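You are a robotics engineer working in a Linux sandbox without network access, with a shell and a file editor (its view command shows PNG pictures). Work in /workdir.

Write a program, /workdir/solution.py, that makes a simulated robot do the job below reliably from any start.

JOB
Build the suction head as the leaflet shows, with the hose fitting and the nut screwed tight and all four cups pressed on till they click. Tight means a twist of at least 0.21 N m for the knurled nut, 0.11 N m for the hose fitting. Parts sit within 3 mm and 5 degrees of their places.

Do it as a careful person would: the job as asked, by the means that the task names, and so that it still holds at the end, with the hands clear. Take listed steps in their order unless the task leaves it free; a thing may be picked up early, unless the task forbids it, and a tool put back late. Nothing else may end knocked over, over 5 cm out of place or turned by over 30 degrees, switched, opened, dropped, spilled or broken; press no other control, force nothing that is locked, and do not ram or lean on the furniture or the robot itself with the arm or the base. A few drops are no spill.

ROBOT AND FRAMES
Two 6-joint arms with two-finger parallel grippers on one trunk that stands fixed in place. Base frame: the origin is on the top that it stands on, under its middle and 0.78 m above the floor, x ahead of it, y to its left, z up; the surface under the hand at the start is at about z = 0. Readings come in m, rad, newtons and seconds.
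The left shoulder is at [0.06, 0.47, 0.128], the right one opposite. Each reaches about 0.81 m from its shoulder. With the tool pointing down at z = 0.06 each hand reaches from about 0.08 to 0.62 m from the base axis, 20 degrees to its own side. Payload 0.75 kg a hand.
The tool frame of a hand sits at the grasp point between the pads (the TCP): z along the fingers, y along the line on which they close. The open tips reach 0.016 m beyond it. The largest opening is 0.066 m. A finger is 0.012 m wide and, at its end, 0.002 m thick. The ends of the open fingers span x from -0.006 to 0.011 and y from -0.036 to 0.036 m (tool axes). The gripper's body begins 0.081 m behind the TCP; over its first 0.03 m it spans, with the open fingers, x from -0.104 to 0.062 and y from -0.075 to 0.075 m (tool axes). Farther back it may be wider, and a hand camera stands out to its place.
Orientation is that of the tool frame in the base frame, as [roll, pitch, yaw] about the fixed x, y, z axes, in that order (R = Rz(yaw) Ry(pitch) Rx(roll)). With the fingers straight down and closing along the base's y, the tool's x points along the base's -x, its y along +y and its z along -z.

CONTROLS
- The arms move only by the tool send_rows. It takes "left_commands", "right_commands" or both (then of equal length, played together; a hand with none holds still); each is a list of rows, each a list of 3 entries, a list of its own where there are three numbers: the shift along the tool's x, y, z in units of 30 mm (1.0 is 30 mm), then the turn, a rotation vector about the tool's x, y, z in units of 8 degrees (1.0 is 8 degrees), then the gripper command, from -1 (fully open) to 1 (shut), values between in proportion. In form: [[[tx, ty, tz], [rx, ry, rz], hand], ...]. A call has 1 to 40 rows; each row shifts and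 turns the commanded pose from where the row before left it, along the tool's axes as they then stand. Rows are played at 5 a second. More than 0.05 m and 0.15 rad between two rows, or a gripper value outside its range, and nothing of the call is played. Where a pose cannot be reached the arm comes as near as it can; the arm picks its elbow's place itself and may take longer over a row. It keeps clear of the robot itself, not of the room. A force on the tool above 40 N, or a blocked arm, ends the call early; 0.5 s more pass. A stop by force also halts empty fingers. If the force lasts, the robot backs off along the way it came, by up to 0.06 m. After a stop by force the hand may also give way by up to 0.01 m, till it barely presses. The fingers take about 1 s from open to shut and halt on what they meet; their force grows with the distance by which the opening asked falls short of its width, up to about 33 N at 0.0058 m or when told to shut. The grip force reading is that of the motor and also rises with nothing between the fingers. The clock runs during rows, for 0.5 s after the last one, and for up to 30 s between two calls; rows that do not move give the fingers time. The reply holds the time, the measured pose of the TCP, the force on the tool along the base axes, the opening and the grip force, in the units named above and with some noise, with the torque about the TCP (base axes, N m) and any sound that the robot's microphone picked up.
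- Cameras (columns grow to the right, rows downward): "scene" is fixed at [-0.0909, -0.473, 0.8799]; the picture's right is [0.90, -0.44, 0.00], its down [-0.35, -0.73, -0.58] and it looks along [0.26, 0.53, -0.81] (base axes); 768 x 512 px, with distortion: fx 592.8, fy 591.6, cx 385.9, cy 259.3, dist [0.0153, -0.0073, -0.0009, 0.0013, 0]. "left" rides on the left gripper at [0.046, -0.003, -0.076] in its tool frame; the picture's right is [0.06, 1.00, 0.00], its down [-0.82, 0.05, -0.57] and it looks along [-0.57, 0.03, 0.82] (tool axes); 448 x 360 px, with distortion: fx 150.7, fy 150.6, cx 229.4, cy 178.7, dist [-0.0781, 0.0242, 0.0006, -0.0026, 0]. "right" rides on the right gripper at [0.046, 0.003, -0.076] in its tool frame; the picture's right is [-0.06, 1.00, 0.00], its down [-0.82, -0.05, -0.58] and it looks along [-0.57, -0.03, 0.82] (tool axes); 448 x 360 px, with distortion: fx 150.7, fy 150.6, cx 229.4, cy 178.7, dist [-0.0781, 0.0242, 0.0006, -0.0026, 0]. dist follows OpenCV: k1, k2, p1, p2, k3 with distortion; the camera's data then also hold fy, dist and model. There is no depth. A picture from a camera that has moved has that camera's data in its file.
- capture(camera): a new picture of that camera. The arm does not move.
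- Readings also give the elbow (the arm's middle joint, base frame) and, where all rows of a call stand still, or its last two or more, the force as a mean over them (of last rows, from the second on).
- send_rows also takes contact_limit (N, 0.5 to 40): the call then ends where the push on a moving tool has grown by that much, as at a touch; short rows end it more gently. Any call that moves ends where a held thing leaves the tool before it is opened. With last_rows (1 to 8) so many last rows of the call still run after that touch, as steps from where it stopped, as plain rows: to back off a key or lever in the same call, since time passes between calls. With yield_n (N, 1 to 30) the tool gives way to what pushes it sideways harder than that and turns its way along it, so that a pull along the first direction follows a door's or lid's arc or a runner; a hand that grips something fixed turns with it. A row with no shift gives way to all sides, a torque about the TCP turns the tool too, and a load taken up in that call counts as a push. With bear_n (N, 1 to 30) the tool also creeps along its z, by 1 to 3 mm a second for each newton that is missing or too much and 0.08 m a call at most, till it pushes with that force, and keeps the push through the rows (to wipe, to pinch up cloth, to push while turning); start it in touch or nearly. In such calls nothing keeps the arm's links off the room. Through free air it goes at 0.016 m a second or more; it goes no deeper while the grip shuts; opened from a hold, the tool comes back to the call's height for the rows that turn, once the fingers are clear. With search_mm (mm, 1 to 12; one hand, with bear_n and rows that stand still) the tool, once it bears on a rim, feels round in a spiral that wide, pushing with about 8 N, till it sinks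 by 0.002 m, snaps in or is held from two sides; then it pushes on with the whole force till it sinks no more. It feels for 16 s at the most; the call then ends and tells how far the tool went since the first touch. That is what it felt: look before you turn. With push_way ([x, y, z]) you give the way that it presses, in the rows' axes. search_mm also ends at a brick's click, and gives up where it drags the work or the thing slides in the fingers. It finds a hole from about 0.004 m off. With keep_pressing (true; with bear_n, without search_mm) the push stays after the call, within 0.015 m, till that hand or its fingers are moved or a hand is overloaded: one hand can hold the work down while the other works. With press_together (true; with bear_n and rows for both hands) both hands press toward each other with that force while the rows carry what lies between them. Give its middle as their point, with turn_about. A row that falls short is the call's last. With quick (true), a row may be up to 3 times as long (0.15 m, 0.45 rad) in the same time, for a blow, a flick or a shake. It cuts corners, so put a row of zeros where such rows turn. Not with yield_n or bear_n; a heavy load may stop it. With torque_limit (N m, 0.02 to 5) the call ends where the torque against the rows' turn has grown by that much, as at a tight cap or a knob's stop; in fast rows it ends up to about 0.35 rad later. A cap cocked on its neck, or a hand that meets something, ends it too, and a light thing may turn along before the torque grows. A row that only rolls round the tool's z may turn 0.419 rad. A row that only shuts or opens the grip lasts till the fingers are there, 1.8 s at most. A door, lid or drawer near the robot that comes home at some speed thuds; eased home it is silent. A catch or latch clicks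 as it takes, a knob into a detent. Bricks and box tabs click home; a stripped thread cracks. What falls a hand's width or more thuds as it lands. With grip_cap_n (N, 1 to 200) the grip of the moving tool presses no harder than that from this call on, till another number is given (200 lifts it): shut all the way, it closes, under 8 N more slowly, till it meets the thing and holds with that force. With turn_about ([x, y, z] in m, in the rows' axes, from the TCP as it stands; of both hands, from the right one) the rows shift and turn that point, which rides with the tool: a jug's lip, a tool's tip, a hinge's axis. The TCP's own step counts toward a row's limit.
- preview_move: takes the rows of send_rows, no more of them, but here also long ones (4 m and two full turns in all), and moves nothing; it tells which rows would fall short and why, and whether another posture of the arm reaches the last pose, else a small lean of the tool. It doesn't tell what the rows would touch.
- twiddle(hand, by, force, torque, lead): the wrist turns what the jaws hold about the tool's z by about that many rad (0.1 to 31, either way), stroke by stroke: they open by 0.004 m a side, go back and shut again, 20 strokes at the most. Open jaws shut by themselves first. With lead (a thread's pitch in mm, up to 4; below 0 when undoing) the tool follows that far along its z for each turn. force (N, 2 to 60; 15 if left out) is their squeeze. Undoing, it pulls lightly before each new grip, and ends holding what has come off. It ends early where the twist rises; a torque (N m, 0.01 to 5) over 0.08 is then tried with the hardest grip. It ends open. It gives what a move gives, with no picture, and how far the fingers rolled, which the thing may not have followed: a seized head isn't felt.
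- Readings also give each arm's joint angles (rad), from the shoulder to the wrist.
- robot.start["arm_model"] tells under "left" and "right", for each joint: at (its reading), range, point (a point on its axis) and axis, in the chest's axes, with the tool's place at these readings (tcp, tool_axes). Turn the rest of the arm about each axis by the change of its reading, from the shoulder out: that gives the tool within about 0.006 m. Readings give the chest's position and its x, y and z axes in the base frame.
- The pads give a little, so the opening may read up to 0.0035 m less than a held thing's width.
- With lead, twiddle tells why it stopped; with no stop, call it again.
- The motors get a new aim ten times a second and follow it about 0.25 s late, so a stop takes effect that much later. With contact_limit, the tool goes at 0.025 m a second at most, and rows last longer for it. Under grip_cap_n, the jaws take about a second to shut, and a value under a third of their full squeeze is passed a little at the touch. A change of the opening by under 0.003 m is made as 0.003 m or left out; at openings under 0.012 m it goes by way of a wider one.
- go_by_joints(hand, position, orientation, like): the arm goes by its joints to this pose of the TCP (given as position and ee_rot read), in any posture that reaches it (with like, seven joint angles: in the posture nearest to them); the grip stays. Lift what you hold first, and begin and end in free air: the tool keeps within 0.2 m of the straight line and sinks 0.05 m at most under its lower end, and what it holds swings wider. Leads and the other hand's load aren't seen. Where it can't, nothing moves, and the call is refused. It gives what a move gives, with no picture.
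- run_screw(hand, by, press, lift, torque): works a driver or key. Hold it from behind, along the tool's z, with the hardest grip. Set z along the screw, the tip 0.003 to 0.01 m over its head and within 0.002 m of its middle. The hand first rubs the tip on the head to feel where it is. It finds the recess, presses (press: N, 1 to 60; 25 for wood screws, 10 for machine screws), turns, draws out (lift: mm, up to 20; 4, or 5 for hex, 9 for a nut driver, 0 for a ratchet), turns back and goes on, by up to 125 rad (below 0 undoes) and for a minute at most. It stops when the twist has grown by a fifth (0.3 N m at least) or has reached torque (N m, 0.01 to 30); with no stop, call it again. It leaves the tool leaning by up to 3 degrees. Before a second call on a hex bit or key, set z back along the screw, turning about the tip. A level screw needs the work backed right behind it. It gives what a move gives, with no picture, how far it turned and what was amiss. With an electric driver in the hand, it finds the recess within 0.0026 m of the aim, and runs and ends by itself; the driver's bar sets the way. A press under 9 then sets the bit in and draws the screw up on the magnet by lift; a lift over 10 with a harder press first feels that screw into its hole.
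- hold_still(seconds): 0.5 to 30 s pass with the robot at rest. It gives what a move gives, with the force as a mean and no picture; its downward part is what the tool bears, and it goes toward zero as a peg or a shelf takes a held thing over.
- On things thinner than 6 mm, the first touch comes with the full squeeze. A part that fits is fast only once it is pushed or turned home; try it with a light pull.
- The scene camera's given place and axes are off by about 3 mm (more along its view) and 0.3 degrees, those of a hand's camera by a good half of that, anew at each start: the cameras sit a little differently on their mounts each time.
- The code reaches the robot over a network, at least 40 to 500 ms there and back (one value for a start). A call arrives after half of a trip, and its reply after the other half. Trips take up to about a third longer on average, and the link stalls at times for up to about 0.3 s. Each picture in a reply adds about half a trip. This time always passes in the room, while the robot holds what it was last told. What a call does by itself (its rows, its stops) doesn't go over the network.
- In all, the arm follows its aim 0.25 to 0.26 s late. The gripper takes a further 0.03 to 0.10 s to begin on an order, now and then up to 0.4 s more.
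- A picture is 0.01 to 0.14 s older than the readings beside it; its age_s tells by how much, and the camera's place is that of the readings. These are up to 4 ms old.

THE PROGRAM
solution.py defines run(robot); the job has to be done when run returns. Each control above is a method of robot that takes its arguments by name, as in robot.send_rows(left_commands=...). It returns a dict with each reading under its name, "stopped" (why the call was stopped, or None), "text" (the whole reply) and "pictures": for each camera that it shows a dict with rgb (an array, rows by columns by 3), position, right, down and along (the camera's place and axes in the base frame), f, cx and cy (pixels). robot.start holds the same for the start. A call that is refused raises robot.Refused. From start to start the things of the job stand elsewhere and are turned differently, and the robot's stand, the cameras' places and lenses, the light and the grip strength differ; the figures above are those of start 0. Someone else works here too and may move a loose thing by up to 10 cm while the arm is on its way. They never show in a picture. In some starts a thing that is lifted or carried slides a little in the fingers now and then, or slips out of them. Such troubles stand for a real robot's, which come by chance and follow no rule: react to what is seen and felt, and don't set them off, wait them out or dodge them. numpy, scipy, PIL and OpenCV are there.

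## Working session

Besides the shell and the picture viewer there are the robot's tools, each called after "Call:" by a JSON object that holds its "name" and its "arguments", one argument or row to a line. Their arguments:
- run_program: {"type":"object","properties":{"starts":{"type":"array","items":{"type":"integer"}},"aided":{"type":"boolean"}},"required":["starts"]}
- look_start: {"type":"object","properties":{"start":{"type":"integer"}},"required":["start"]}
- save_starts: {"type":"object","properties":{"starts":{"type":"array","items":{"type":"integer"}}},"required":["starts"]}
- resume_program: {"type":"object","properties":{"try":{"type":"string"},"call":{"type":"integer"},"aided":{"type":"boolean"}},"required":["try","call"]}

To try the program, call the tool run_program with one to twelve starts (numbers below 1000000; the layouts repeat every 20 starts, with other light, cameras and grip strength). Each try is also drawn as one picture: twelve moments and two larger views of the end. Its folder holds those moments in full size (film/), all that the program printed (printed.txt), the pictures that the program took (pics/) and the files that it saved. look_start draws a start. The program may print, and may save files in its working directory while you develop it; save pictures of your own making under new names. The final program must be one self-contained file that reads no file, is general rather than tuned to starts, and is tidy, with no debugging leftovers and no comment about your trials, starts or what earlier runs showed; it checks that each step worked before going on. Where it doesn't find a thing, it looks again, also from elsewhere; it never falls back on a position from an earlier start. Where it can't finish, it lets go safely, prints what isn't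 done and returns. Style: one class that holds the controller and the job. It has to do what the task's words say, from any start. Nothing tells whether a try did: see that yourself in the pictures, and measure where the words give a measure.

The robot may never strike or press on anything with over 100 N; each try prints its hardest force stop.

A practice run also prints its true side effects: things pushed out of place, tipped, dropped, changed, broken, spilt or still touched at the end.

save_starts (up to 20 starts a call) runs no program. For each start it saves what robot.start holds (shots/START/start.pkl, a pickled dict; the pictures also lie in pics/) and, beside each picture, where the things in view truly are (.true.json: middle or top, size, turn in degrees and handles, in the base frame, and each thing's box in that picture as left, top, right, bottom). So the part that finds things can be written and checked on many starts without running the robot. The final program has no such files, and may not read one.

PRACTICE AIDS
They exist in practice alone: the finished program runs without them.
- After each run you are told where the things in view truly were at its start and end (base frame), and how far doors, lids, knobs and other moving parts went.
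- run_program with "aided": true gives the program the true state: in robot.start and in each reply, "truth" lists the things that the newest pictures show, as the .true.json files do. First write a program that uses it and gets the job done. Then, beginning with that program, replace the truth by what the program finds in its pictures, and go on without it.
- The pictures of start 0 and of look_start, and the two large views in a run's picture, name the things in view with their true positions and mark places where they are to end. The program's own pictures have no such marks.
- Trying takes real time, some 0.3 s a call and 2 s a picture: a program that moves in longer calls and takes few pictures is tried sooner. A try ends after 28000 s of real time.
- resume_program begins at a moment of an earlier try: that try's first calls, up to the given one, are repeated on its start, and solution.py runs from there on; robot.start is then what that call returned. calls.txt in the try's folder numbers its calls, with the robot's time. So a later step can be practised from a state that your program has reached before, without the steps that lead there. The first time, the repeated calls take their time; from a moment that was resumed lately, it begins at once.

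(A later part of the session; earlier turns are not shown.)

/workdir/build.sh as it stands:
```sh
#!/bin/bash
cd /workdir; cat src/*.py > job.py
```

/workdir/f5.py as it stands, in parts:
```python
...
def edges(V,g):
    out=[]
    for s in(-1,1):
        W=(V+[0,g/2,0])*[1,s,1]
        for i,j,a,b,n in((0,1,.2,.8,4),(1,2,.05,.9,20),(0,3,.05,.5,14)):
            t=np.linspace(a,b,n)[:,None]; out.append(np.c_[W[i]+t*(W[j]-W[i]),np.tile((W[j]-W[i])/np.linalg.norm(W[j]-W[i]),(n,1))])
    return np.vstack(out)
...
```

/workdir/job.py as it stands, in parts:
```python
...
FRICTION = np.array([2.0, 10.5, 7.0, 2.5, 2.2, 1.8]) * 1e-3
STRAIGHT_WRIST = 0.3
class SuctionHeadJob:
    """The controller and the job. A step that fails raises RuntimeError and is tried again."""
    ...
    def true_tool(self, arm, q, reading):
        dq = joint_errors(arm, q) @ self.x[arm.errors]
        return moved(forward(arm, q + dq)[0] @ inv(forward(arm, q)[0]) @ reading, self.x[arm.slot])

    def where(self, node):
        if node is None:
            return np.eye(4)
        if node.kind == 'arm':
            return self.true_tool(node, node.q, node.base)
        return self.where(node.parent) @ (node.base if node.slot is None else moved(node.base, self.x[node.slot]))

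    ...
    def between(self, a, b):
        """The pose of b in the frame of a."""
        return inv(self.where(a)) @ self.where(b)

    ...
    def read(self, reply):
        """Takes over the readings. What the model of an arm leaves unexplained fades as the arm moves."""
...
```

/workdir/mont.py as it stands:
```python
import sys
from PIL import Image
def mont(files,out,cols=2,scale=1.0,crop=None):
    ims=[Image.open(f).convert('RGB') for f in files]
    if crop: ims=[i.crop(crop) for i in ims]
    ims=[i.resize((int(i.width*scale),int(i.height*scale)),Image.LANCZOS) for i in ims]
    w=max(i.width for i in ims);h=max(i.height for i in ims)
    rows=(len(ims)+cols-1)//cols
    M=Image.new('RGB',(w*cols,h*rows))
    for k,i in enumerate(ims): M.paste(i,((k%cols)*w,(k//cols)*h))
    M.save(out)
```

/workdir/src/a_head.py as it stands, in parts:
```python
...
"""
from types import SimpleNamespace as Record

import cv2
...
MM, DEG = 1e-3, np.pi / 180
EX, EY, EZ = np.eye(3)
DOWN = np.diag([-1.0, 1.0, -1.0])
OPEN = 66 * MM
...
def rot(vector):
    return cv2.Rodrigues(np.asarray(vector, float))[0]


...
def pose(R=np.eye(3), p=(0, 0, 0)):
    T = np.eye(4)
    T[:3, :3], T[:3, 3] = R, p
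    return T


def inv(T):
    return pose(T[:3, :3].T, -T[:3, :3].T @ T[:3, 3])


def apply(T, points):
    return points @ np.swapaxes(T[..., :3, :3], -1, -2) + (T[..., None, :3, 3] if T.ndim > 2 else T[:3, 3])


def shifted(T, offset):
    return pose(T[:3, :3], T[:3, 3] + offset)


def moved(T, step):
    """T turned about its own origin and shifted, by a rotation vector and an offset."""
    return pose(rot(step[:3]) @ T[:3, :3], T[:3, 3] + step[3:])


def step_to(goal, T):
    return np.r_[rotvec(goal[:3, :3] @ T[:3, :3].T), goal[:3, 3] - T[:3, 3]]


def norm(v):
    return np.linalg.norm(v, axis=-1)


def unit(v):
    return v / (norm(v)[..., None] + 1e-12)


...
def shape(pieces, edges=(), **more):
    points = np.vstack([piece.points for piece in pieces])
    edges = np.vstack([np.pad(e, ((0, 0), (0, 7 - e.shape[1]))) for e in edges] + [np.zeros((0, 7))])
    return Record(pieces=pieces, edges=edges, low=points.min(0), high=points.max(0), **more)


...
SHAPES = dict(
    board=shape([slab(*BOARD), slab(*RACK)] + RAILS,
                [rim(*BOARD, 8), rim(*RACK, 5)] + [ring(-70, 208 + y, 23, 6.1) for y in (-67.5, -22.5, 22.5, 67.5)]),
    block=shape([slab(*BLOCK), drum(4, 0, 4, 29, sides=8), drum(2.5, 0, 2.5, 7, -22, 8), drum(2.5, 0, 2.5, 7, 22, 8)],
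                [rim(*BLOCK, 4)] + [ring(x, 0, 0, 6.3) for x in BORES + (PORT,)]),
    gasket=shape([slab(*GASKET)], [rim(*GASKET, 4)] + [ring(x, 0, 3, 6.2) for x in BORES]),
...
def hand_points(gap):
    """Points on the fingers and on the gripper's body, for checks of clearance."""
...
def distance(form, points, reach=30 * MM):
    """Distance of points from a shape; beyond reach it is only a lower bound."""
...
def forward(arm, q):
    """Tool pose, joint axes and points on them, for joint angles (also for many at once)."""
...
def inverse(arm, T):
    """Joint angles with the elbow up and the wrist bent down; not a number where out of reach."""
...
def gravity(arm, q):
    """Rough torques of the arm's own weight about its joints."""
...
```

```bash
cd /workdir && cat > src/d_move.py <<'E'

    # ------------------------------------------------------------ moving

    def reading_for(self, arm, T):
        """The pose that the arm reads when its tool truly is at T."""
        goal = T
        for _ in range(3):
            q = inverse(arm, goal)
            if np.isnan(q).any():
                raise RuntimeError(f'a pose is out of reach of the {arm.name} arm')
            goal = moved(goal, step_to(T, self.true_tool(arm, q, goal)))
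        return goal

    def sync(self, arm):
        """Sets the commanded pose to where the arm is, after a call that left it unknown."""
        T = forward(arm, arm.q + arm.bias)[0]
        self.read(self.robot.go_by_joints(
            hand=arm.name, position=T[:3, 3].tolist(), orientation=Rotation.from_matrix(T[:3, :3]).as_euler('xyz').tolist(),
            like=np.insert(arm.q * arm.signs, 2, 0).tolist()))
        arm.command, arm.aim = T, inverse(arm, T) - arm.bias

    def send(self, arm, commands, **options):
        """Plays commanded poses as rows. Gives the last reply."""
        rows = []
        for goal in commands:
            step = step_to(goal, arm.command)
            parts = 1 + int(max(norm(step[:3]) / 0.145, norm(step[3:]) / 0.048))
            for _ in range(parts):
                R = arm.command[:3, :3]
                rows.append([(step[3:] @ R / parts / 0.03).tolist(), (step[:3] @ R / parts / (8 * DEG)).tolist(),
                             float(np.clip(1 - 2 * arm.asked / OPEN, -1, 1))])
                arm.command = moved(arm.command, step / parts)
        for first in range(0, len(rows), 40):
            reply = self.read(self.robot.send_rows(**{arm.name + '_commands': rows[first:first + 40]}, **options))
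            if reply['stopped'] or any('out of reach' in key for key in reply):
                arm.command = None
                break
        return reply

    def play(self, arm, path, rest=1, **options):
        """Follows joint angles, each commanded beyond its friction, and then lets the joints rest there."""
        if arm.command is None:
            self.sync(arm)
        commands = []
        for q in path:
            arm.heading = np.where(abs(q - arm.aim) > 3e-4, np.sign(q - arm.aim), arm.heading)
            commands.append(q + arm.bias + FRICTION * arm.heading)
            arm.aim = q
        commands += [commands[-1]] * rest + [arm.aim + arm.bias] * (rest > 0)
        return self.send(arm, forward(arm, np.array(commands))[0], **options)

    def straight(self, arm, start, goal, pace):
        """Joint angles along the straight line between two read poses, pace metres apart."""
        step = step_to(goal, start)
        count = 1 + int(max(norm(step[3:]) / pace, norm(step[:3]) / 0.1))
        path = inverse(arm, np.array([moved(start, step * k / count) for k in range(1, count + 1)]))
        if np.isnan(path).any():
            raise RuntimeError(f'a path is out of reach of the {arm.name} arm')
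        return list(path)

    def glide(self, arm, T, pace=0.015, rest=1, **options):
        """Moves the tool straight to a true pose."""
        if arm.command is None:
            self.sync(arm)
        path = self.straight(arm, forward(arm, arm.aim)[0], self.reading_for(arm, T), pace)
        return self.play(arm, path, rest, **options)

    def settle(self, arm, T, tolerance=0.5 * MM):
        """Corrects the commands till the tool is at a true pose. Gives the distance that remains."""
        goal = self.reading_for(arm, T)
        q = inverse(arm, goal)
        for tries_left in range(4, -1, -1):
            step = step_to(goal, arm.base)
            off = norm(step[3:]) + 0.02 * norm(step[:3])
            if off < tolerance or not tries_left:
                return off
            if arm.command is None:
                self.sync(arm)
            arm.bias = np.clip(arm.bias + 0.8 * np.clip(arm.aim - arm.q, -0.01, 0.01), -0.03, 0.03)
            arm.heading = np.where(abs(q - arm.q) > 6e-4, np.sign(q - arm.q), 0)
            arm.aim = q
            self.play(arm, [q])

    def clearance(self, poses, points, ignore=(), radii=0.0):
        """For each pose, how far the points that ride on it stay from the table and from all things."""
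        world = apply(poses, points)
        result = (world[..., 2] - radii).min(-1) if self.board not in ignore else np.ones(len(poses))
        for thing in self.things:
            if thing not in ignore and (thing.parent is None or thing.parent.kind != 'arm'):
                T = self.where(thing)
                near = distance(thing.shape, apply(inv(T), poses[:, :3, 3]), 0) < norm(points).max() + 0.06
                if near.any():
                    gaps = distance(thing.shape, apply(inv(T), world[near]), 0.02 + np.max(radii)) - radii
                    result[near] = np.minimum(result[near], gaps.min(-1))
        return result

    def hand_clearance(self, poses, gap, ignore=()):
        points = hand_points(gap)
        wrist = np.outer([-165, -200], EZ) * MM
        radii = np.r_[np.where(points[:, 2] < -0.08, 3 * MM, 0), 0.04, 0.04]
        return self.clearance(poses, np.vstack([points, wrist]), ignore, radii)

    def comfort(self, arm, poses):
        """Joint angles of poses, and how far inside the arm's range they are, in radians."""
        q = inverse(arm, poses)
        margins = np.concatenate([q - arm.limits[:, 0], arm.limits[:, 1] - q, q[..., 4:5] - STRAIGHT_WRIST,
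                                  q[..., 2:3] - arm.bend - 0.3], -1)
        return q, np.nan_to_num(margins.min(-1), nan=-1)

    def travel(self, arm, T, rest=1):
        """Moves through free air to a true pose, by the joints, over and around what is in the way."""
        if arm.command is None:
            self.sync(arm)
        start, goal = forward(arm, arm.aim)[0], self.reading_for(arm, T)
        best = None
        for height, inward in ((0, 0), (0.08, 0), (0.12, 0), (0.16, 0.04), (0.2, 0.1), (0.24, 0.18)):
            ends = [shifted(E, EZ * max(0, height - E[2, 3]) + inward * unit((arm.shoulder - E[:3, 3]) * [1, 0.5, 0]))
                    for E in (start, goal)]
            try:
                path = [arm.aim] + self.straight(arm, start, ends[0], 0.025)
                down = [inverse(arm, ends[1])] + self.straight(arm, ends[1], goal, 0.02)
            except RuntimeError:
                continue
            fine = np.linspace(path[-1], down[0], 200)
            poses = forward(arm, fine)[0]
            turn = norm(np.diff(poses[:, :3, :3], axis=0).reshape(-1, 9)) / np.sqrt(2)
            rows = np.r_[0, np.cumsum(np.maximum(norm(np.diff(poses[:, :3, 3], axis=0)) / 0.04, turn / 0.13))]
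            middle = fine[np.searchsorted(rows, np.linspace(0, rows[-1], int(rows[-1]) + 2)[1:-1])]
            path = np.array(path + list(middle) + down)
            path = path[np.r_[abs(np.diff(path, axis=0)).max(1) > 1e-6, True]]
            dense = np.vstack([np.linspace(a, b, 3, endpoint=False) for a, b in zip(path, path[1:])] + [path[-1:]])
            poses = forward(arm, dense)[0] @ inv(arm.base) @ self.where(arm)
            room = self.hand_clearance(poses, max(arm.gap, arm.asked))
            if arm.held is not None:
                load = apply(self.between(arm, arm.held), arm.held.shape.skin)
                room = np.minimum(room, self.clearance(poses, load))
            from_ends = np.minimum(*(norm(poses[:, :3, 3] - E[:3, 3]) for E in (poses[0], poses[-1])))
            merit = (room - np.minimum(0.018, min(room[0], room[-1]) - 0.003 + 0.3 * from_ends)).min()
            if best is None or merit > best[0]:
                best = merit, path
            if merit >= 0:
                break
        if best is None or best[0] < -0.01:
            raise RuntimeError(f'no free way for the {arm.name} arm')
        if self.play(arm, best[1][min(1, len(best[1]) - 1):], rest)['stopped'] or arm.command is None:
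            raise RuntimeError(f'the {arm.name} arm was stopped on its way')

    def park(self, arm):
        side = np.sign(arm.shoulder[1])
        self.travel(arm, pose(rot(-side * 0.3 * EZ) @ DOWN, arm.shoulder + [0.2, 0, 0.11]), rest=0)

    def set_jaws(self, arm, gap, **options):
        """Opens or shuts the fingers while the arm stands still. Gives the opening that they reach."""
        if arm.command is None:
            self.sync(arm)
        arm.asked = gap
        self.send(arm, [arm.command] * 2, **options)
        return arm.gap
E
python3 - <<'E'
s=open('/workdir/src/a_head.py').read()
s=s.replace("    return Record(pieces=pieces, edges=edges, low=points.min(0), high=points.max(0), **more)","    skin = np.vstack([points[::1 + len(points) // 60], edges[::4, :3] - edges[::4, 6:] * EZ])\n    return Record(pieces=pieces, edges=edges, skin=skin, low=points.min(0), high=points.max(0), **more)")
s=s.replace("from types import SimpleNamespace as Record\n","from types import SimpleNamespace as Record\n")
open('/workdir/src/a_head.py','w').write(s)
E
cat > wrap.py <<'E'
"""dev wrapper: logs calls, snapshots the job state at every picture"""
import sys,os,pickle,time,io,traceback,copy,zlib
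sys.path.insert(0,'/workdir')
import numpy as np
np.set_printoptions(precision=1,suppress=True,linewidth=200)
class Proxy:
    def __init__(s,robot,n0=0):
        s._r=robot; s.start=robot.start; s.Refused=robot.Refused; s.n=n0; s.f=open('log.txt','w'); s.calls=[]; s.clock=0; s.last=robot.start; s.truth=None
    def log(s,*a):
        print(f'[{s.n} {s.clock:.0f}s]',*a,file=s.f,flush=True)
    def __getattr__(s,k):
        fn=getattr(s._r,k)
        def call(**kw):
            try: r=fn(**kw)
            except s.Refused as e: s.log('REFUSED',k,e); raise
            s.n+=1; s.clock=r.get('clock',s.clock)
            if 'clock' in r: s.last=r
            if r.get('truth'): s.truth=r['truth']
            s.calls.append((s.n,k,kw,{a:b for a,b in r.items() if a!='pictures'}))
            extra={a:b for a,b in r.items() if a not in s.start and a not in('pictures','taken','truth') and 'mean force' not in a}
            if r.get('stopped') or extra: s.log('  ',k,'stopped:',r.get('stopped'),extra)
            return r
        return call
def dumps(J,job):
    b=io.BytesIO(); p=pickle.Pickler(b); ids={id(v):k for k,v in job.SHAPES.items()}; ids[id(J.robot)]='robot'
    p.persistent_id=lambda o:ids.get(id(o)); p.dump({k:v for k,v in J.__dict__.items() if k not in('views',)}); return b.getvalue()
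def loads(data,job,J,robot=None):
    u=pickle.Unpickler(io.BytesIO(data)); u.persistent_load=lambda k:robot if k=='robot' else job.SHAPES[k]
    J.__dict__.update(u.load()); J.views=[]; return J
def snapshot(J,job,name):
    os.makedirs('st',exist_ok=True); open(f'st/{name}.pkl','wb').write(zlib.compress(dumps(J,job),1))
def restore(path,job,cls=None,robot=None):
    return loads(zlib.decompress(open(path,'rb').read()),job,object.__new__(cls or job.SuctionHeadJob),robot)
def dev_class(job):
    class Dev(job.SuctionHeadJob):
        def snap(s,camera):
            snapshot(s,job,'%03d_%s'%(s.robot.n+1,camera.name)); return super().snap(camera)
        def note(s,*a): s.robot.log(*a)
    return Dev
def finish(R):
    pickle.dump((R.start,R.calls),open('calls.pkl','wb')); R.log('cpu',round(time.process_time()))
E
cat > solution.py <<'E'
import sys; sys.path.insert(0,'/workdir')
import job,wrap
from job import *
def run(robot):
    R=wrap.Proxy(robot); J=wrap.dev_class(job)(R)
    try:
        for a in J.arms: J.park(a)
        J.snap(J.scene)
        for a,s in zip(J.arms,(1,-1)):
            for x,y,z,yaw,t in ((.19,.26,.17,0,0),(.30,.24,.17,-15,10),(.26,.06,.16,-35,10),(.19,.05,.15,-10,-5),(.24,.17,.12,-90,15)):
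                T=pose(rot(EZ*s*yaw*DEG)@DOWN@rot(-EY*t*DEG),[x,s*y-.03,z]); J.travel(a,T)
                e0=step_to(T,J.where(a))*1000; n=R.n; off=J.settle(a,T,.3*MM); R.log(a.name,e0,R.n-n,round(off*1000,2),a.bias*1000,gravity(a,a.q))
                J.snap(a.camera)
            J.park(a)
    finally: wrap.finish(R)
E
./build.sh; python3 -c "import job"
```

```text
(no output)
```

Call:
{"name": "run_program", "arguments": {
  "starts": [0]
}}

```text
start 0: the program ran to its end; ended at 83 s after 67 calls; force stops 0; side effects: none; picture: runs/009_start0/film.png
truly, at the start (base frame, m): manifold block middle [0.228, -0.022, 0.037], turned -90.0 degrees; fibre gasket middle [0.363, 0.148, 0.016], turned -90.0 degrees; clamp plate middle [0.364, -0.102, 0.018], turned -90.0 degrees; cup stem middle [0.155, 0.266, 0.012], turned -152.0 degrees; cup stem middle [0.29, 0.349, 0.034], turned -143.0 degrees; cup stem middle [0.164, -0.005, 0.034], turned -14.0 degrees; cup stem middle [0.294, -0.024, 0.034], turned -139.0 degrees; bellows cup middle [0.307, 0.083, 0.019], turned 64.0 degrees; bellows cup middle [0.171, -0.293, 0.019], turned 78.0 degrees; bellows cup middle [0.305, -0.191, 0.019], turned -17.0 degrees; bellows cup middle [0.207, -0.175, 0.019], turned 96.0 degrees; knurled nut middle [0.276, 0.286, 0.016], turned -76.0 degrees; hose fitting middle [0.297, -0.293, 0.017], turned -164.0 degrees; suction kit board middle [0.288, 0.023, 0.012], turned -90.0 degrees; letter a middle [0.59, -0.314, 0.072], turned -11.0 degrees; suction head leaflet middle [0.525, 0.225, 0.133], turned -90.0 degrees
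truly, at the end (base frame, m): manifold block middle [0.228, -0.022, 0.037], turned -90.0 degrees; fibre gasket middle [0.363, 0.148, 0.016], turned -90.0 degrees; clamp plate middle [0.364, -0.102, 0.018], turned -90.0 degrees; cup stem middle [0.155, 0.266, 0.012], turned -152.0 degrees; cup stem middle [0.29, 0.349, 0.034], turned -143.0 degrees; cup stem middle [0.164, -0.005, 0.034], turned -14.0 degrees; cup stem middle [0.294, -0.024, 0.034], turned -139.0 degrees; bellows cup middle [0.307, 0.083, 0.019], turned 64.0 degrees; bellows cup middle [0.171, -0.293, 0.019], turned 78.0 degrees; bellows cup middle [0.305, -0.191, 0.019], turned -17.0 degrees; bellows cup middle [0.207, -0.175, 0.019], turned 96.0 degrees; knurled nut middle [0.276, 0.286, 0.016], turned -76.0 degrees; hose fitting middle [0.297, -0.293, 0.017], turned -164.0 degrees; suction head leaflet middle [0.525, 0.225, 0.133], turned -90.0 degrees; letter w middle [0.609, -0.384, 0.072], turned -101.0 degrees; letter a middle [0.59, -0.314, 0.072], turned -11.0 degrees
```

```bash
cd /workdir && cat runs/009_start0/log.txt; ls runs/009_start0/pics; head -30 runs/009_start0/calls.txt; python3 -c "
from mont import mont; import glob
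f=sorted(glob.glob('runs/009_start0/pics/*.png'))[3:]; mont([x for x in f if 'scene' not in x]+[x for x in f if 'scene' in x],'v/a.png',4,1)"
```

```text
[2 4s]    send_rows stopped: None {"left joints allow a turn about the tool's z of": [2.618, -3.316]}
[4 6s]    send_rows stopped: None {"right joints allow a turn about the tool's z of": [3.316, -2.618]}
[6 9s]    send_rows stopped: None {"left joints allow a turn about the tool's z of": [4.014, -1.92]}
[7 10s]    send_rows stopped: None {"left joints allow a turn about the tool's z of": [4.014, -1.92]}
[8 11s]    send_rows stopped: None {"left joints allow a turn about the tool's z of": [4.014, -1.92]}
[9 12s]    send_rows stopped: None {"left joints allow a turn about the tool's z of": [4.014, -1.92]}
[10 14s]    send_rows stopped: None {"left joints allow a turn about the tool's z of": [4.014, -1.92]}
[10 14s] left [-17.6 -11.   -3.5   1.9  -3.3   5.3] 4 0.89 [ 1.2 -8.4 -8.6  0.8 -0.6  0.9] [ 0.   3.1  3.5 -0.1  0.   0. ]
[12 15s]    send_rows stopped: None {"left joints allow a turn about the tool's z of": [3.665, -2.269]}
[13 17s]    send_rows stopped: None {"left joints allow a turn about the tool's z of": [3.665, -2.269]}
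[14 18s]    send_rows stopped: None {"left joints allow a turn about the tool's z of": [3.665, -2.269]}
[15 19s]    send_rows stopped: None {"left joints allow a turn about the tool's z of": [3.665, -2.269]}
[16 20s]    send_rows stopped: None {"left joints allow a turn about the tool's z of": [3.665, -2.269]}
[16 20s] left [-7.7 -3.7 -1.3 -0.8  0.1  2.2] 4 1.06 [  0.8 -15.7  -3.1  -0.2   1.3   0.1] [ 0.   4.3  3.7 -0.1  0.2 -0. ]
[18 22s]    send_rows stopped: None {"left joints allow a turn about the tool's z of": [3.491, -2.443]}
[19 24s]    send_rows stopped: None {"left joints allow a turn about the tool's z of": [3.491, -2.443]}
[20 25s]    send_rows stopped: None {"left joints allow a turn about the tool's z of": [3.665, -2.443]}
[21 26s]    send_rows stopped: None {"left joints allow a turn about the tool's z of": [3.491, -2.443]}
[22 27s]    send_rows stopped: None {"left joints allow a turn about the tool's z of": [3.491, -2.443]}
[22 27s] left [-7.1 -0.6 -0.2  1.3 -1.4  2.7] 4 1.31 [  2.3 -15.9  -4.3   2.8  -6.1   4.2] [ 0.   6.8  3.7 -0.1  0.2 -0. ]
[24 29s]    send_rows stopped: None {"left joints allow a turn about the tool's z of": [4.014, -1.92]}
[25 30s]    send_rows stopped: None {"left joints allow a turn about the tool's z of": [4.014, -1.92]}
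[26 31s]    send_rows stopped: None {"left joints allow a turn about the tool's z of": [4.014, -1.92]}
[27 33s]    send_rows stopped: None {"left joints allow a turn about the tool's z of": [4.014, -1.92]}
[28 34s]    send_rows stopped: None {"left joints allow a turn about the tool's z of": [4.014, -1.92]}
[28 34s] left [-0.   3.3  5.1 -1.  -0.2  0.6] 4 1.13 [ -0.2 -18.   -5.    0.4  -2.6  -2.5] [ 0.   7.1  3.6 -0.   0.   0. ]
[30 37s]    send_rows stopped: None {"left joints allow a turn about the tool's z of": [2.269, -3.665]}
[31 38s]    send_rows stopped: None {"left joints allow a turn about the tool's z of": [2.269, -3.665]}
[32 40s]    send_rows stopped: None {"left joints allow a turn about the tool's z of": [2.269, -3.665]}
[33 41s]    send_rows stopped: None {"left joints allow a turn about the tool's z of": [2.269, -3.665]}
[34 42s]    send_rows stopped: None {"left joints allow a turn about the tool's z of": [2.269, -3.665]}
[34 42s] left [ 1.2  3.5 -1.1  0.9  0.1 -0.8] 4 0.98 [ -1.9 -12.1  -9.   -1.2  -0.8  -0.5] [ 0.   4.6  3.5  0.1  0.2 -0. ]
[36 45s]    send_rows stopped: None {"left joints allow a turn about the tool's z of": [2.618, -3.316]}
[37 47s]    send_rows stopped: None {"right joints allow a turn about the tool's z of": [2.094, -3.84]}
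[38 48s]    send_rows stopped: None {"right joints allow a turn about the tool's z of": [2.094, -4.014]}
[39 50s]    send_rows stopped: None {"right joints allow a turn about the tool's z of": [2.094, -4.014]}
[40 51s]    send_rows stopped: None {"right joints allow a turn about the tool's z of": [2.094, -3.84]}
[41 52s]    send_rows stopped: None {"right joints allow a turn about the tool's z of": [2.094, -4.014]}
[41 52s] right [ 13.6 -12.    0.5  -1.1   1.1   3.7] 4 1.75 [-0.3 -5.5 -5.4  0.8  1.1  1.9] [ 0.   2.1  3.6  0.1  0.  -0. ]
[43 54s]    send_rows stopped: None {"right joints allow a turn about the tool's z of": [2.443, -3.491]}
[44 55s]    send_rows stopped: None {"right joints allow a turn about the tool's z of": [2.443, -3.491]}
[45 56s]    send_rows stopped: None {"right joints allow a turn about the tool's z of": [2.443, -3.491]}
[46 58s]    send_rows stopped: None {"right joints allow a turn about the tool's z of": [2.443, -3.491]}
[47 59s]    send_rows stopped: None {"right joints allow a turn about the tool's z of": [2.443, -3.491]}
[47 59s] right [  9.3 -13.6   6.1   1.6   1.9   2.6] 4 2.04 [ -2.3 -12.   -5.5   3.3  -4.7  -6.8] [0.  3.4 3.7 0.1 0.2 0. ]
[49 61s]    send_rows stopped: None {"right joints allow a turn about the tool's z of": [2.443, -3.491]}
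[50 62s]    send_rows stopped: None {"right joints allow a turn about the tool's z of": [2.443, -3.491]}
[51 63s]    send_rows stopped: None {"right joints allow a turn about the tool's z of": [2.443, -3.491]}
[52 64s]    send_rows stopped: None {"right joints allow a turn about the tool's z of": [2.443, -3.491]}
[53 66s]    send_rows stopped: None {"right joints allow a turn about the tool's z of": [2.443, -3.491]}
[53 66s] right [ 1.3 -4.6 -2.  -0.6  1.7  3.2] 4 0.97 [ -1.3 -12.8  -0.7   0.3  -2.9  -0.7] [0.  5.8 3.7 0.1 0.2 0. ]
[55 68s]    send_rows stopped: None {"right joints allow a turn about the tool's z of": [1.92, -4.014]}
[56 69s]    send_rows stopped: None {"right joints allow a turn about the tool's z of": [1.92, -4.014]}
[57 70s]    send_rows stopped: None {"right joints allow a turn about the tool's z of": [1.92, -4.014]}
[58 71s]    send_rows stopped: None {"right joints allow a turn about the tool's z of": [1.92, -4.014]}
[59 72s]    send_rows stopped: None {"right joints allow a turn about the tool's z of": [1.92, -4.014]}
[59 72s] right [10.3  2.1 -3.  -0.8  1.7  2.7] 4 1.05 [  1.7 -20.9  -5.3   0.5   0.1   3.4] [0.  6.  3.5 0.  0.  0. ]
[61 76s]    send_rows stopped: None {"right joints allow a turn about the tool's z of": [3.84, -2.269]}
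[62 77s]    send_rows stopped: None {"right joints allow a turn about the tool's z of": [3.84, -2.269]}
[63 78s]    send_rows stopped: None {"right joints allow a turn about the tool's z of": [3.84, -2.269]}
[64 79s]    send_rows stopped: None {"right joints allow a turn about the tool's z of": [3.84, -2.269]}
[65 80s]    send_rows stopped: None {"right joints allow a turn about the tool's z of": [3.84, -2.269]}
[65 80s] right [-7.2  6.4  1.9  1.2 -0.7 -2.4] 4 0.22 [ -0.7 -10.9  -8.9  -1.1   0.6   3.4] [ 0.   3.7  3.5 -0.2  0.2 -0. ]
[67 83s]    send_rows stopped: None {"right joints allow a turn about the tool's z of": [3.316, -2.618]}
[67 83s] cpu 1
000_left.json
000_left.png
000_right.json
000_right.png
000_scene.json
000_scene.png
006_scene.json
006_scene.png
013_left.json
013_left.png
020_left.json
020_left.png
027_left.json
027_left.png
034_left.json
034_left.png
041_left.json
041_left.png
050_right.json
050_right.png
057_right.json
057_right.png
064_right.json
064_right.png
071_right.json
071_right.png
078_right.json
078_right.png
1 0.8 s go_by_joints
2 3.6 s send_rows
3 4.4 s go_by_joints
4 6.2 s send_rows
5 6.3 s capture
6 8.7 s send_rows
7 9.9 s send_rows
8 11.1 s send_rows
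9 12.3 s send_rows
10 13.6 s send_rows
11 13.7 s capture
12 15.4 s send_rows
13 16.6 s send_rows
14 17.7 s send_rows
15 18.9 s send_rows
16 20.1 s send_rows
17 20.2 s capture
18 22.3 s send_rows
19 23.5 s send_rows
20 24.7 s send_rows
21 25.9 s send_rows
22 27.1 s send_rows
23 27.2 s capture
24 29.0 s send_rows
25 30.2 s send_rows
26 31.4 s send_rows
27 32.6 s send_rows
28 33.8 s send_rows
29 33.9 s capture
30 37.3 s send_rows
```

View /workdir/v/a.png

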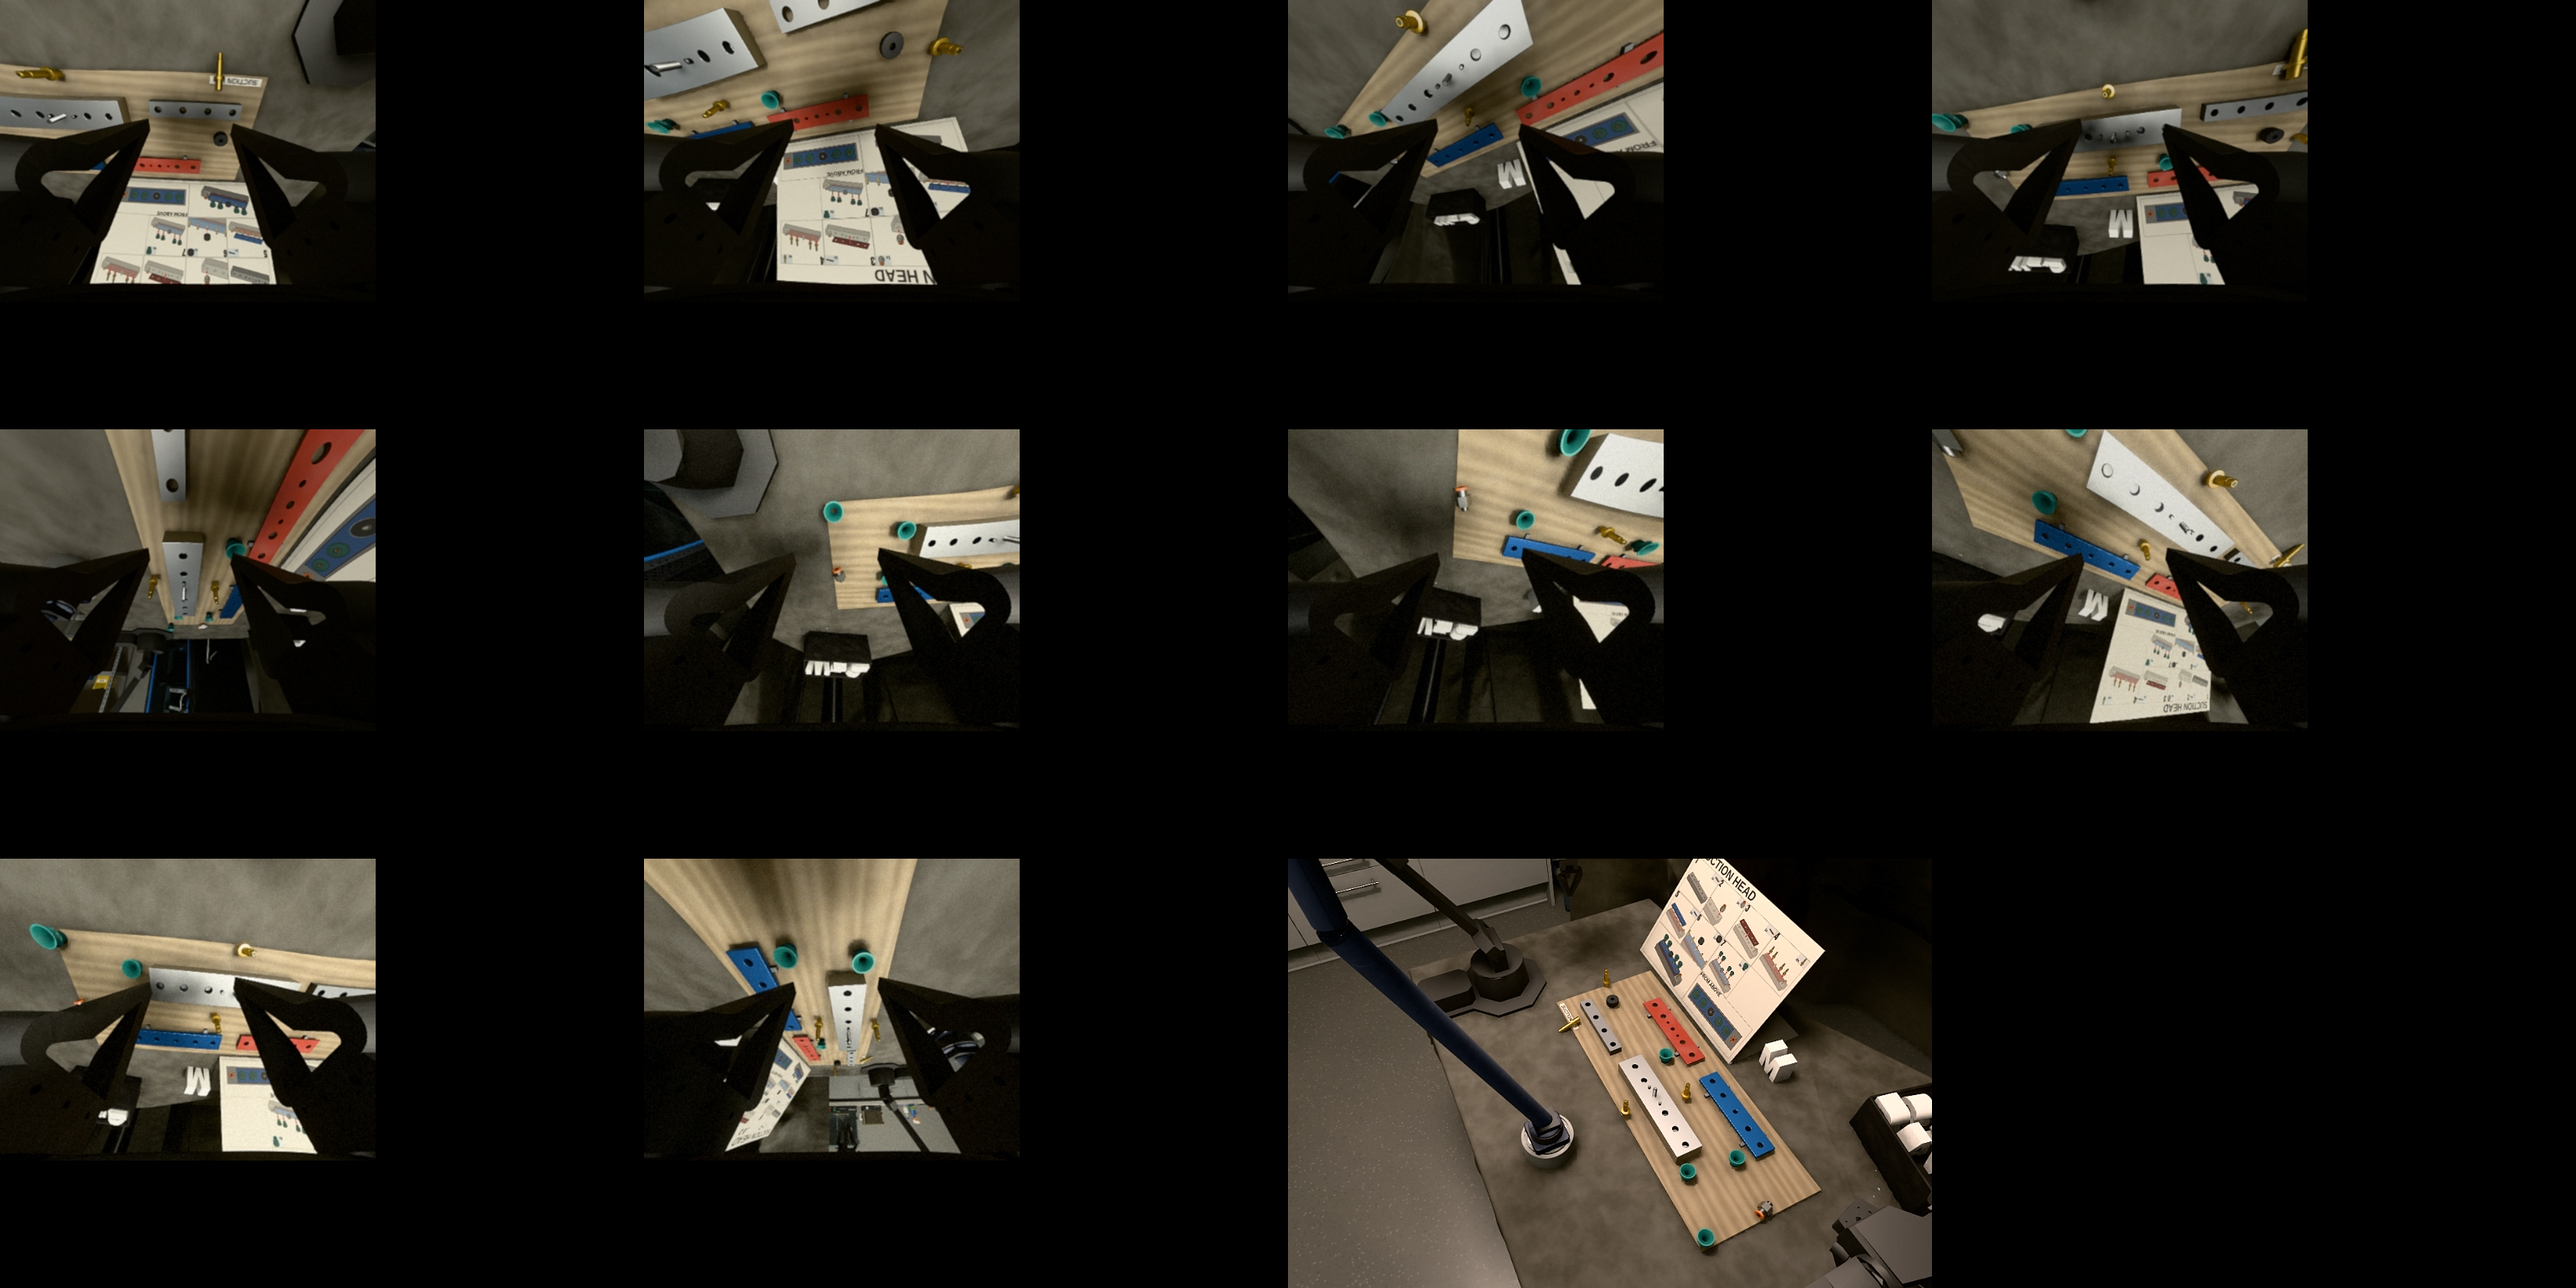

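```bash
cd /workdir && sed -i "s/and 'mean force' not in a}/and 'mean force' not in a and 'joints allow' not in a}/" wrap.py && cat > s3.py <<'E'
from job import *
import pickle,sys
np.set_printoptions(precision=1,suppress=True,linewidth=200,formatter={'float':lambda x:'%5.1f'%x})
def commands(run):
    st,calls=pickle.load(open(f'runs/{run}/calls.pkl','rb')); J=SuctionHeadJob(Record(start=st)); C={}; out=[]
    for n,k,kw,r in calls:
        if k=='go_by_joints': h=kw['hand']; C[h]=pose(Rotation.from_euler('xyz',kw['orientation']).as_matrix(),kw['position']); Ts=[C[h]]
        elif k=='send_rows':
            h='left' if 'left_commands' in kw else 'right'; Ts=[]
            for t,w,g in kw[h+'_commands']: C[h]=C[h]@pose(rot(np.array(w)*8*DEG),np.array(t)*.03); Ts.append(C[h])
        elif k=='hold_still': Ts=[C[h]]
        else: continue
        J.read(r); a=J.arms[h=='right']; out.append((n,k,h,inverse(a,np.array(Ts)),a.q.copy(),np.delete(r[h+'_joint angles'],2)*a.signs,r))
    return J,out
if __name__=='__main__':
  J,out=commands(sys.argv[1]); qp=None
  for n,k,h,qc,q,qj,r in out[2:34]:
    if qp is not None and len(qc)<5: print(n,'push-prev',(qc[0]-qp)*1000,'moved',(q-qp)*1000,'push-now',(qc[0]-q)*1000,'relax-now',(qc[-1]-q)*1000)
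    else: print(n,' '*91,'push-now',(qc[-2]-q)*1000 if len(qc)>1 else '','relax-now',(qc[-1]-q)*1000)
    qp=q
E
python3 s3.py 009_start0
```

```text
3                                                                                             push-now  relax-now [ -0.1  -2.7  -1.1  -0.5   0.7  -0.1]
4                                                                                             push-now [ 81.4  90.4 -86.8   0.8  -5.1 139.2] relax-now [ -4.5  -8.1   0.1   0.5   3.8  -0.7]
6                                                                                             push-now [ -2.6   5.4  -6.5   1.4  -4.3   0.8] relax-now [ -0.6  -5.1 -13.5   1.4  -2.1   2.6]
7 push-prev [ -3.1 -19.7 -28.5   5.0  -6.0   6.4] moved [ -3.0  -3.4  -9.0   4.1  -3.5   1.2] push-now [ -0.2 -16.3 -19.5   0.9  -2.5   5.2] relax-now [  1.8  -5.8 -12.5  -1.6  -0.3   3.4]
8 push-prev [  5.7 -17.7 -23.2  -6.3   3.0   6.3] moved [  1.8  -0.1  -5.7  -5.3   0.5   5.0] push-now [  3.9 -17.6 -17.4  -1.0   2.5   1.3] relax-now [  1.9  -7.1 -10.4   1.5   0.3  -0.5]
9 push-prev [  2.3 -18.9  -2.5   6.1   3.2  -5.2] moved [  1.3   0.4  -1.4   2.8   1.8  -4.5] push-now [  1.0 -19.3  -1.1   3.3   1.4  -0.7] relax-now [  1.0  -8.8  -8.1   0.8  -0.8   1.1]
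10 push-prev [ -1.6 -21.0   1.0   0.6  -3.7   3.6] moved [  0.8  -0.0  -0.3  -0.0   0.3  -1.2] push-now [ -2.4 -20.9   1.3   0.6  -4.1   4.8] relax-now [ -0.4 -10.4  -5.7   0.6  -1.9   3.0]
12                                                                                             push-now [  2.8  -6.6 -12.8   1.1  -5.3   4.0] relax-now [  0.8 -17.1  -5.8  -1.4  -3.1   2.2]
13 push-prev [  0.6 -34.5   3.4  -5.7  -7.4   5.0] moved [  0.4  -9.9   1.1  -7.8  -4.1   9.9] push-now [  0.2 -24.6   2.2   2.1  -3.3  -5.0] relax-now [  0.2 -14.1  -4.8   4.6  -1.1  -6.8]
14 push-prev [ -2.4  -2.6   3.6  11.5   2.4 -15.5] moved [ -0.9   2.3  -0.5   7.5   5.9  -8.6] push-now [ -1.5  -5.0   4.0   4.0  -3.5  -6.9] relax-now [  0.5 -15.5  -3.0   1.5  -5.7  -5.1]
15 push-prev [  0.6 -26.9   5.7  -2.5 -11.3  -5.1] moved [ -0.2  -0.5   1.7   0.7 -12.0  -6.5] push-now [  0.8 -26.4   4.0  -3.2   0.6   1.4] relax-now [  0.8 -15.9  -3.0  -0.7   2.8   1.4]
16 push-prev [  1.1 -16.3  -2.6  -5.4  11.2   8.3] moved [  1.4  -0.2  -0.6  -6.8   4.8   5.9] push-now [ -0.3 -16.1  -2.0   1.5   6.4   2.5] relax-now [ -0.3 -16.1  -2.0   4.0   4.2   0.7]
18                                                                                             push-now [  1.2  -4.7 -19.4  -5.4   5.2   5.1] relax-now [  3.2 -15.2 -12.4  -2.9   3.0   3.3]
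19 push-prev [  7.2 -14.8 -26.8  -7.5   6.6   7.7] moved [  2.6   0.6 -11.8  -8.1   4.9   6.7] push-now [  4.5 -15.4 -15.0   0.6   1.7   1.0] relax-now [  2.5 -15.4  -8.0   3.1  -0.5  -0.8]
20 push-prev [  2.4 -15.5   1.0  10.0  -5.3  -5.4] moved [  0.1  -0.1   0.4   3.6  -0.4  -5.7] push-now [  2.2 -15.4   0.7   6.4  -4.9   0.3] relax-now [  2.2 -15.4  -6.3   3.9  -2.7   2.1]
21 push-prev [  2.0 -15.3   2.4   7.9  -7.2   5.7] moved [ -0.3   0.6  -1.0   2.8   2.1  -1.0] push-now [  2.3 -16.0   3.4   5.1  -9.3   6.6] relax-now [  2.3 -16.0  -3.6   2.6  -7.1   4.8]
22 push-prev [  2.3 -27.0   5.9  -0.6 -13.3   9.2] moved [  0.7  -1.3   6.8   0.3 -13.8   7.0] push-now [  1.6 -25.7  -1.0  -0.9   0.5   2.2] relax-now [  1.6 -15.2  -8.0   1.6   2.7   0.4]
24                                                                                             push-now [ -0.4  -5.5 -12.8  -3.1  -1.6  -3.3] relax-now [  1.6 -16.0  -5.8  -0.6  -3.8  -1.5]
25 push-prev [ -1.0 -16.2 -14.1  -5.8   0.3  -7.9] moved [  0.4   0.4  -0.9  -3.5  -1.7  -4.4] push-now [ -1.4 -16.6 -13.1  -2.3   2.0  -3.4] relax-now [  0.6 -16.6  -6.1   0.2  -0.2  -1.6]
26 push-prev [ -2.3 -27.6 -13.6   0.2   5.2  -4.5] moved [ -0.8  -2.0  -0.8   0.5   5.8  -1.1] push-now [ -1.5 -25.6 -12.9  -0.3  -0.6  -3.4] relax-now [  0.5 -15.1  -5.9  -0.3  -2.8  -1.6]
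27 push-prev [  0.3  -3.5  -5.7  -0.6  -6.5  -1.7] moved [  0.7   4.7  -1.0  -1.2  -1.6   1.1] push-now [ -0.4  -8.2  -4.8   0.5  -4.8  -2.8] relax-now [ -0.4 -18.7  -4.8   0.5  -2.6  -2.8]
28 push-prev [ -3.2 -31.8   3.2   3.6  -2.8  -5.6] moved [ -0.5  -0.5   0.2   0.8   1.9  -2.6] push-now [ -2.7 -31.3   3.0   2.8  -4.7  -3.0] relax-now [ -0.7 -20.8  -4.0   0.3  -4.7  -1.2]
30                                                                                             push-now [  5.7 -24.5  -0.1  -6.0  -2.9   5.7] relax-now [  3.7 -14.0  -7.1  -3.5  -0.7   3.9]
31 push-prev [  8.9  -0.3 -15.8  -9.0   3.1  10.9] moved [  7.9   0.3  -0.3 -12.0   0.0  16.5] push-now [  0.9  -0.6 -15.6   3.0   3.1  -5.6] relax-now [ -1.1 -11.1  -8.6   5.5   0.9  -7.4]
32 push-prev [ -6.3   2.4 -17.1  14.5   4.6 -17.2] moved [ -0.9   4.4  -0.8  10.2   3.6  -6.2] push-now [ -5.4  -2.0 -16.2   4.4   0.9 -11.0] relax-now [ -3.4 -12.5  -9.2   1.9  -1.3  -9.2]
33 push-prev [ -7.9 -23.5 -17.1  -2.2  -4.9 -14.1] moved [ -4.2  -1.0  -1.0   2.3  -1.9 -15.4] push-now [ -3.7 -22.5 -16.0  -4.5  -3.0   1.2] relax-now [ -1.7 -12.0  -9.0  -2.0  -0.8   3.0]
34 push-prev [  1.2 -11.8  -9.1  -7.9  -0.7  12.8] moved [ -0.2   0.9  -0.5  -6.8   0.1  13.4] push-now [  1.4 -12.6  -8.6  -1.1  -0.8  -0.6] relax-now [ -0.6 -12.6  -8.6   1.4  -0.8  -2.4]
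36                                                                                             push-now [-79.6  31.3  -1.1 -12.3 -62.7  28.3] relax-now [  5.5 -12.3   2.8   2.5  -4.7  -2.4]
37                                                                                             push-now [ 10.4  -3.9   5.3  -1.6  -4.1  10.0] relax-now [  8.4 -14.4  -1.7  -1.6  -1.9   8.2]
38 push-prev [ 17.1 -32.9 -10.1  -5.5  -5.7  16.5] moved [ 13.0 -15.1   0.5  -3.5  -4.3  16.8] push-now [  4.0 -17.9 -10.5  -1.9  -1.4  -0.3] relax-now [  2.0  -7.4  -3.5   0.6   0.8  -2.1]
39 push-prev [ -3.7   3.6 -12.3   4.6   4.9 -10.7] moved [ -1.1   4.7  -1.2   1.4   1.4  -3.4] push-now [ -2.6  -1.1 -11.1   3.2   3.5  -7.4] relax-now [ -0.6 -11.6  -4.1   0.7   1.3  -5.6]
40 push-prev [ -5.4 -25.3 -11.9   1.0   4.3 -11.6] moved [ -3.1 -10.7   0.9   0.2   1.0 -13.3] push-now [ -2.4 -14.6 -12.8   0.9   3.3   1.7] relax-now [ -0.4  -4.1  -5.8   0.9   1.1   3.5]
```

```bash
cd /workdir && cat > solution.py <<'E'
import sys; sys.path.insert(0,'/workdir')
import job,wrap
from job import *
def run(robot):
    R=wrap.Proxy(robot); J=wrap.dev_class(job)(R); rng=np.random.default_rng(0)
    try:
        a=J.arms[1]; J.travel(a,pose(rot(EZ*1.)@DOWN,[.23,-.05,.1])); q0=a.aim+[0,-.012,-.006,0,0,0]
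        for mode in range(4):
            for i in range(18):
                if i%3==0: s=rng.choice([-1,1],6); q=q0+s*(FRICTION*1.5+.008)
                else: q=q+s*rng.uniform(.0005,.003,6)
                if i%3==0: J.send(a,[forward(a,q0-s*(FRICTION+.01))[0]]*2)
                T=forward(a,q)[0]
                if mode==0: J.send(a,[T]*3)
                if mode==1: J.send(a,[forward(a,q-s*[0,0,0,0,0,.02])[0],T,T])
                if mode==2: J.send(a,[forward(a,q-s*[0,0,0,0,0,.06])[0],T,T])
                if mode==3:
                    J.read(R.go_by_joints(hand='right',position=T[:3,3].tolist(),orientation=Rotation.from_matrix(T[:3,:3]).as_euler('xyz').tolist())); a.command=T
                    J.read(R.hold_still(seconds=.5))
                R.log(mode,(q-a.q)*s*1000,s)
    finally: wrap.finish(R)
E
```

```text
(no output)
```

Call:
{"name": "run_program", "arguments": {
  "starts": [0]
}}

```text
start 0: the program ran to its end; ended at 126 s after 116 calls; force stops 0; side effects: none; picture: runs/010_start0/film.png
truly, at the start (base frame, m): manifold block middle [0.228, -0.022, 0.037], turned -90.0 degrees; fibre gasket middle [0.363, 0.148, 0.016], turned -90.0 degrees; clamp plate middle [0.364, -0.102, 0.018], turned -90.0 degrees; cup stem middle [0.155, 0.266, 0.012], turned -152.0 degrees; cup stem middle [0.29, 0.349, 0.034], turned -143.0 degrees; cup stem middle [0.164, -0.005, 0.034], turned -14.0 degrees; cup stem middle [0.294, -0.024, 0.034], turned -139.0 degrees; bellows cup middle [0.307, 0.083, 0.019], turned 64.0 degrees; bellows cup middle [0.171, -0.293, 0.019], turned 78.0 degrees; bellows cup middle [0.305, -0.191, 0.019], turned -17.0 degrees; bellows cup middle [0.207, -0.175, 0.019], turned 96.0 degrees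; knurled nut middle [0.276, 0.286, 0.016], turned -76.0 degrees; hose fitting middle [0.297, -0.293, 0.017], turned -164.0 degrees; suction kit board middle [0.288, 0.023, 0.012], turned -90.0 degrees; letter a middle [0.59, -0.314, 0.072], turned -11.0 degrees; suction head leaflet middle [0.525, 0.225, 0.133], turned -90.0 degrees
truly, at the end (base frame, m): manifold block middle [0.228, -0.022, 0.037], turned -90.0 degrees; fibre gasket middle [0.363, 0.148, 0.016], turned -90.0 degrees; clamp plate middle [0.364, -0.102, 0.018], turned -90.0 degrees; cup stem middle [0.155, 0.266, 0.012], turned -152.0 degrees; cup stem middle [0.29, 0.349, 0.034], turned -143.0 degrees; cup stem middle [0.164, -0.005, 0.034], turned -14.0 degrees; cup stem middle [0.294, -0.024, 0.034], turned -139.0 degrees; bellows cup middle [0.307, 0.083, 0.019], turned 64.0 degrees; bellows cup middle [0.171, -0.293, 0.019], turned 78.0 degrees; bellows cup middle [0.305, -0.191, 0.019], turned -17.0 degrees; bellows cup middle [0.207, -0.175, 0.019], turned 96.0 degrees; knurled nut middle [0.276, 0.286, 0.016], turned -76.0 degrees; suction kit board middle [0.288, 0.023, 0.012], turned -90.0 degrees; suction head leaflet middle [0.525, 0.225, 0.133], turned -90.0 degrees; letter m middle [0.511, -0.038, 0.03], turned -98.0 degrees; letter r middle [0.591, -0.254, 0.072], turned -101.0 degrees
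```

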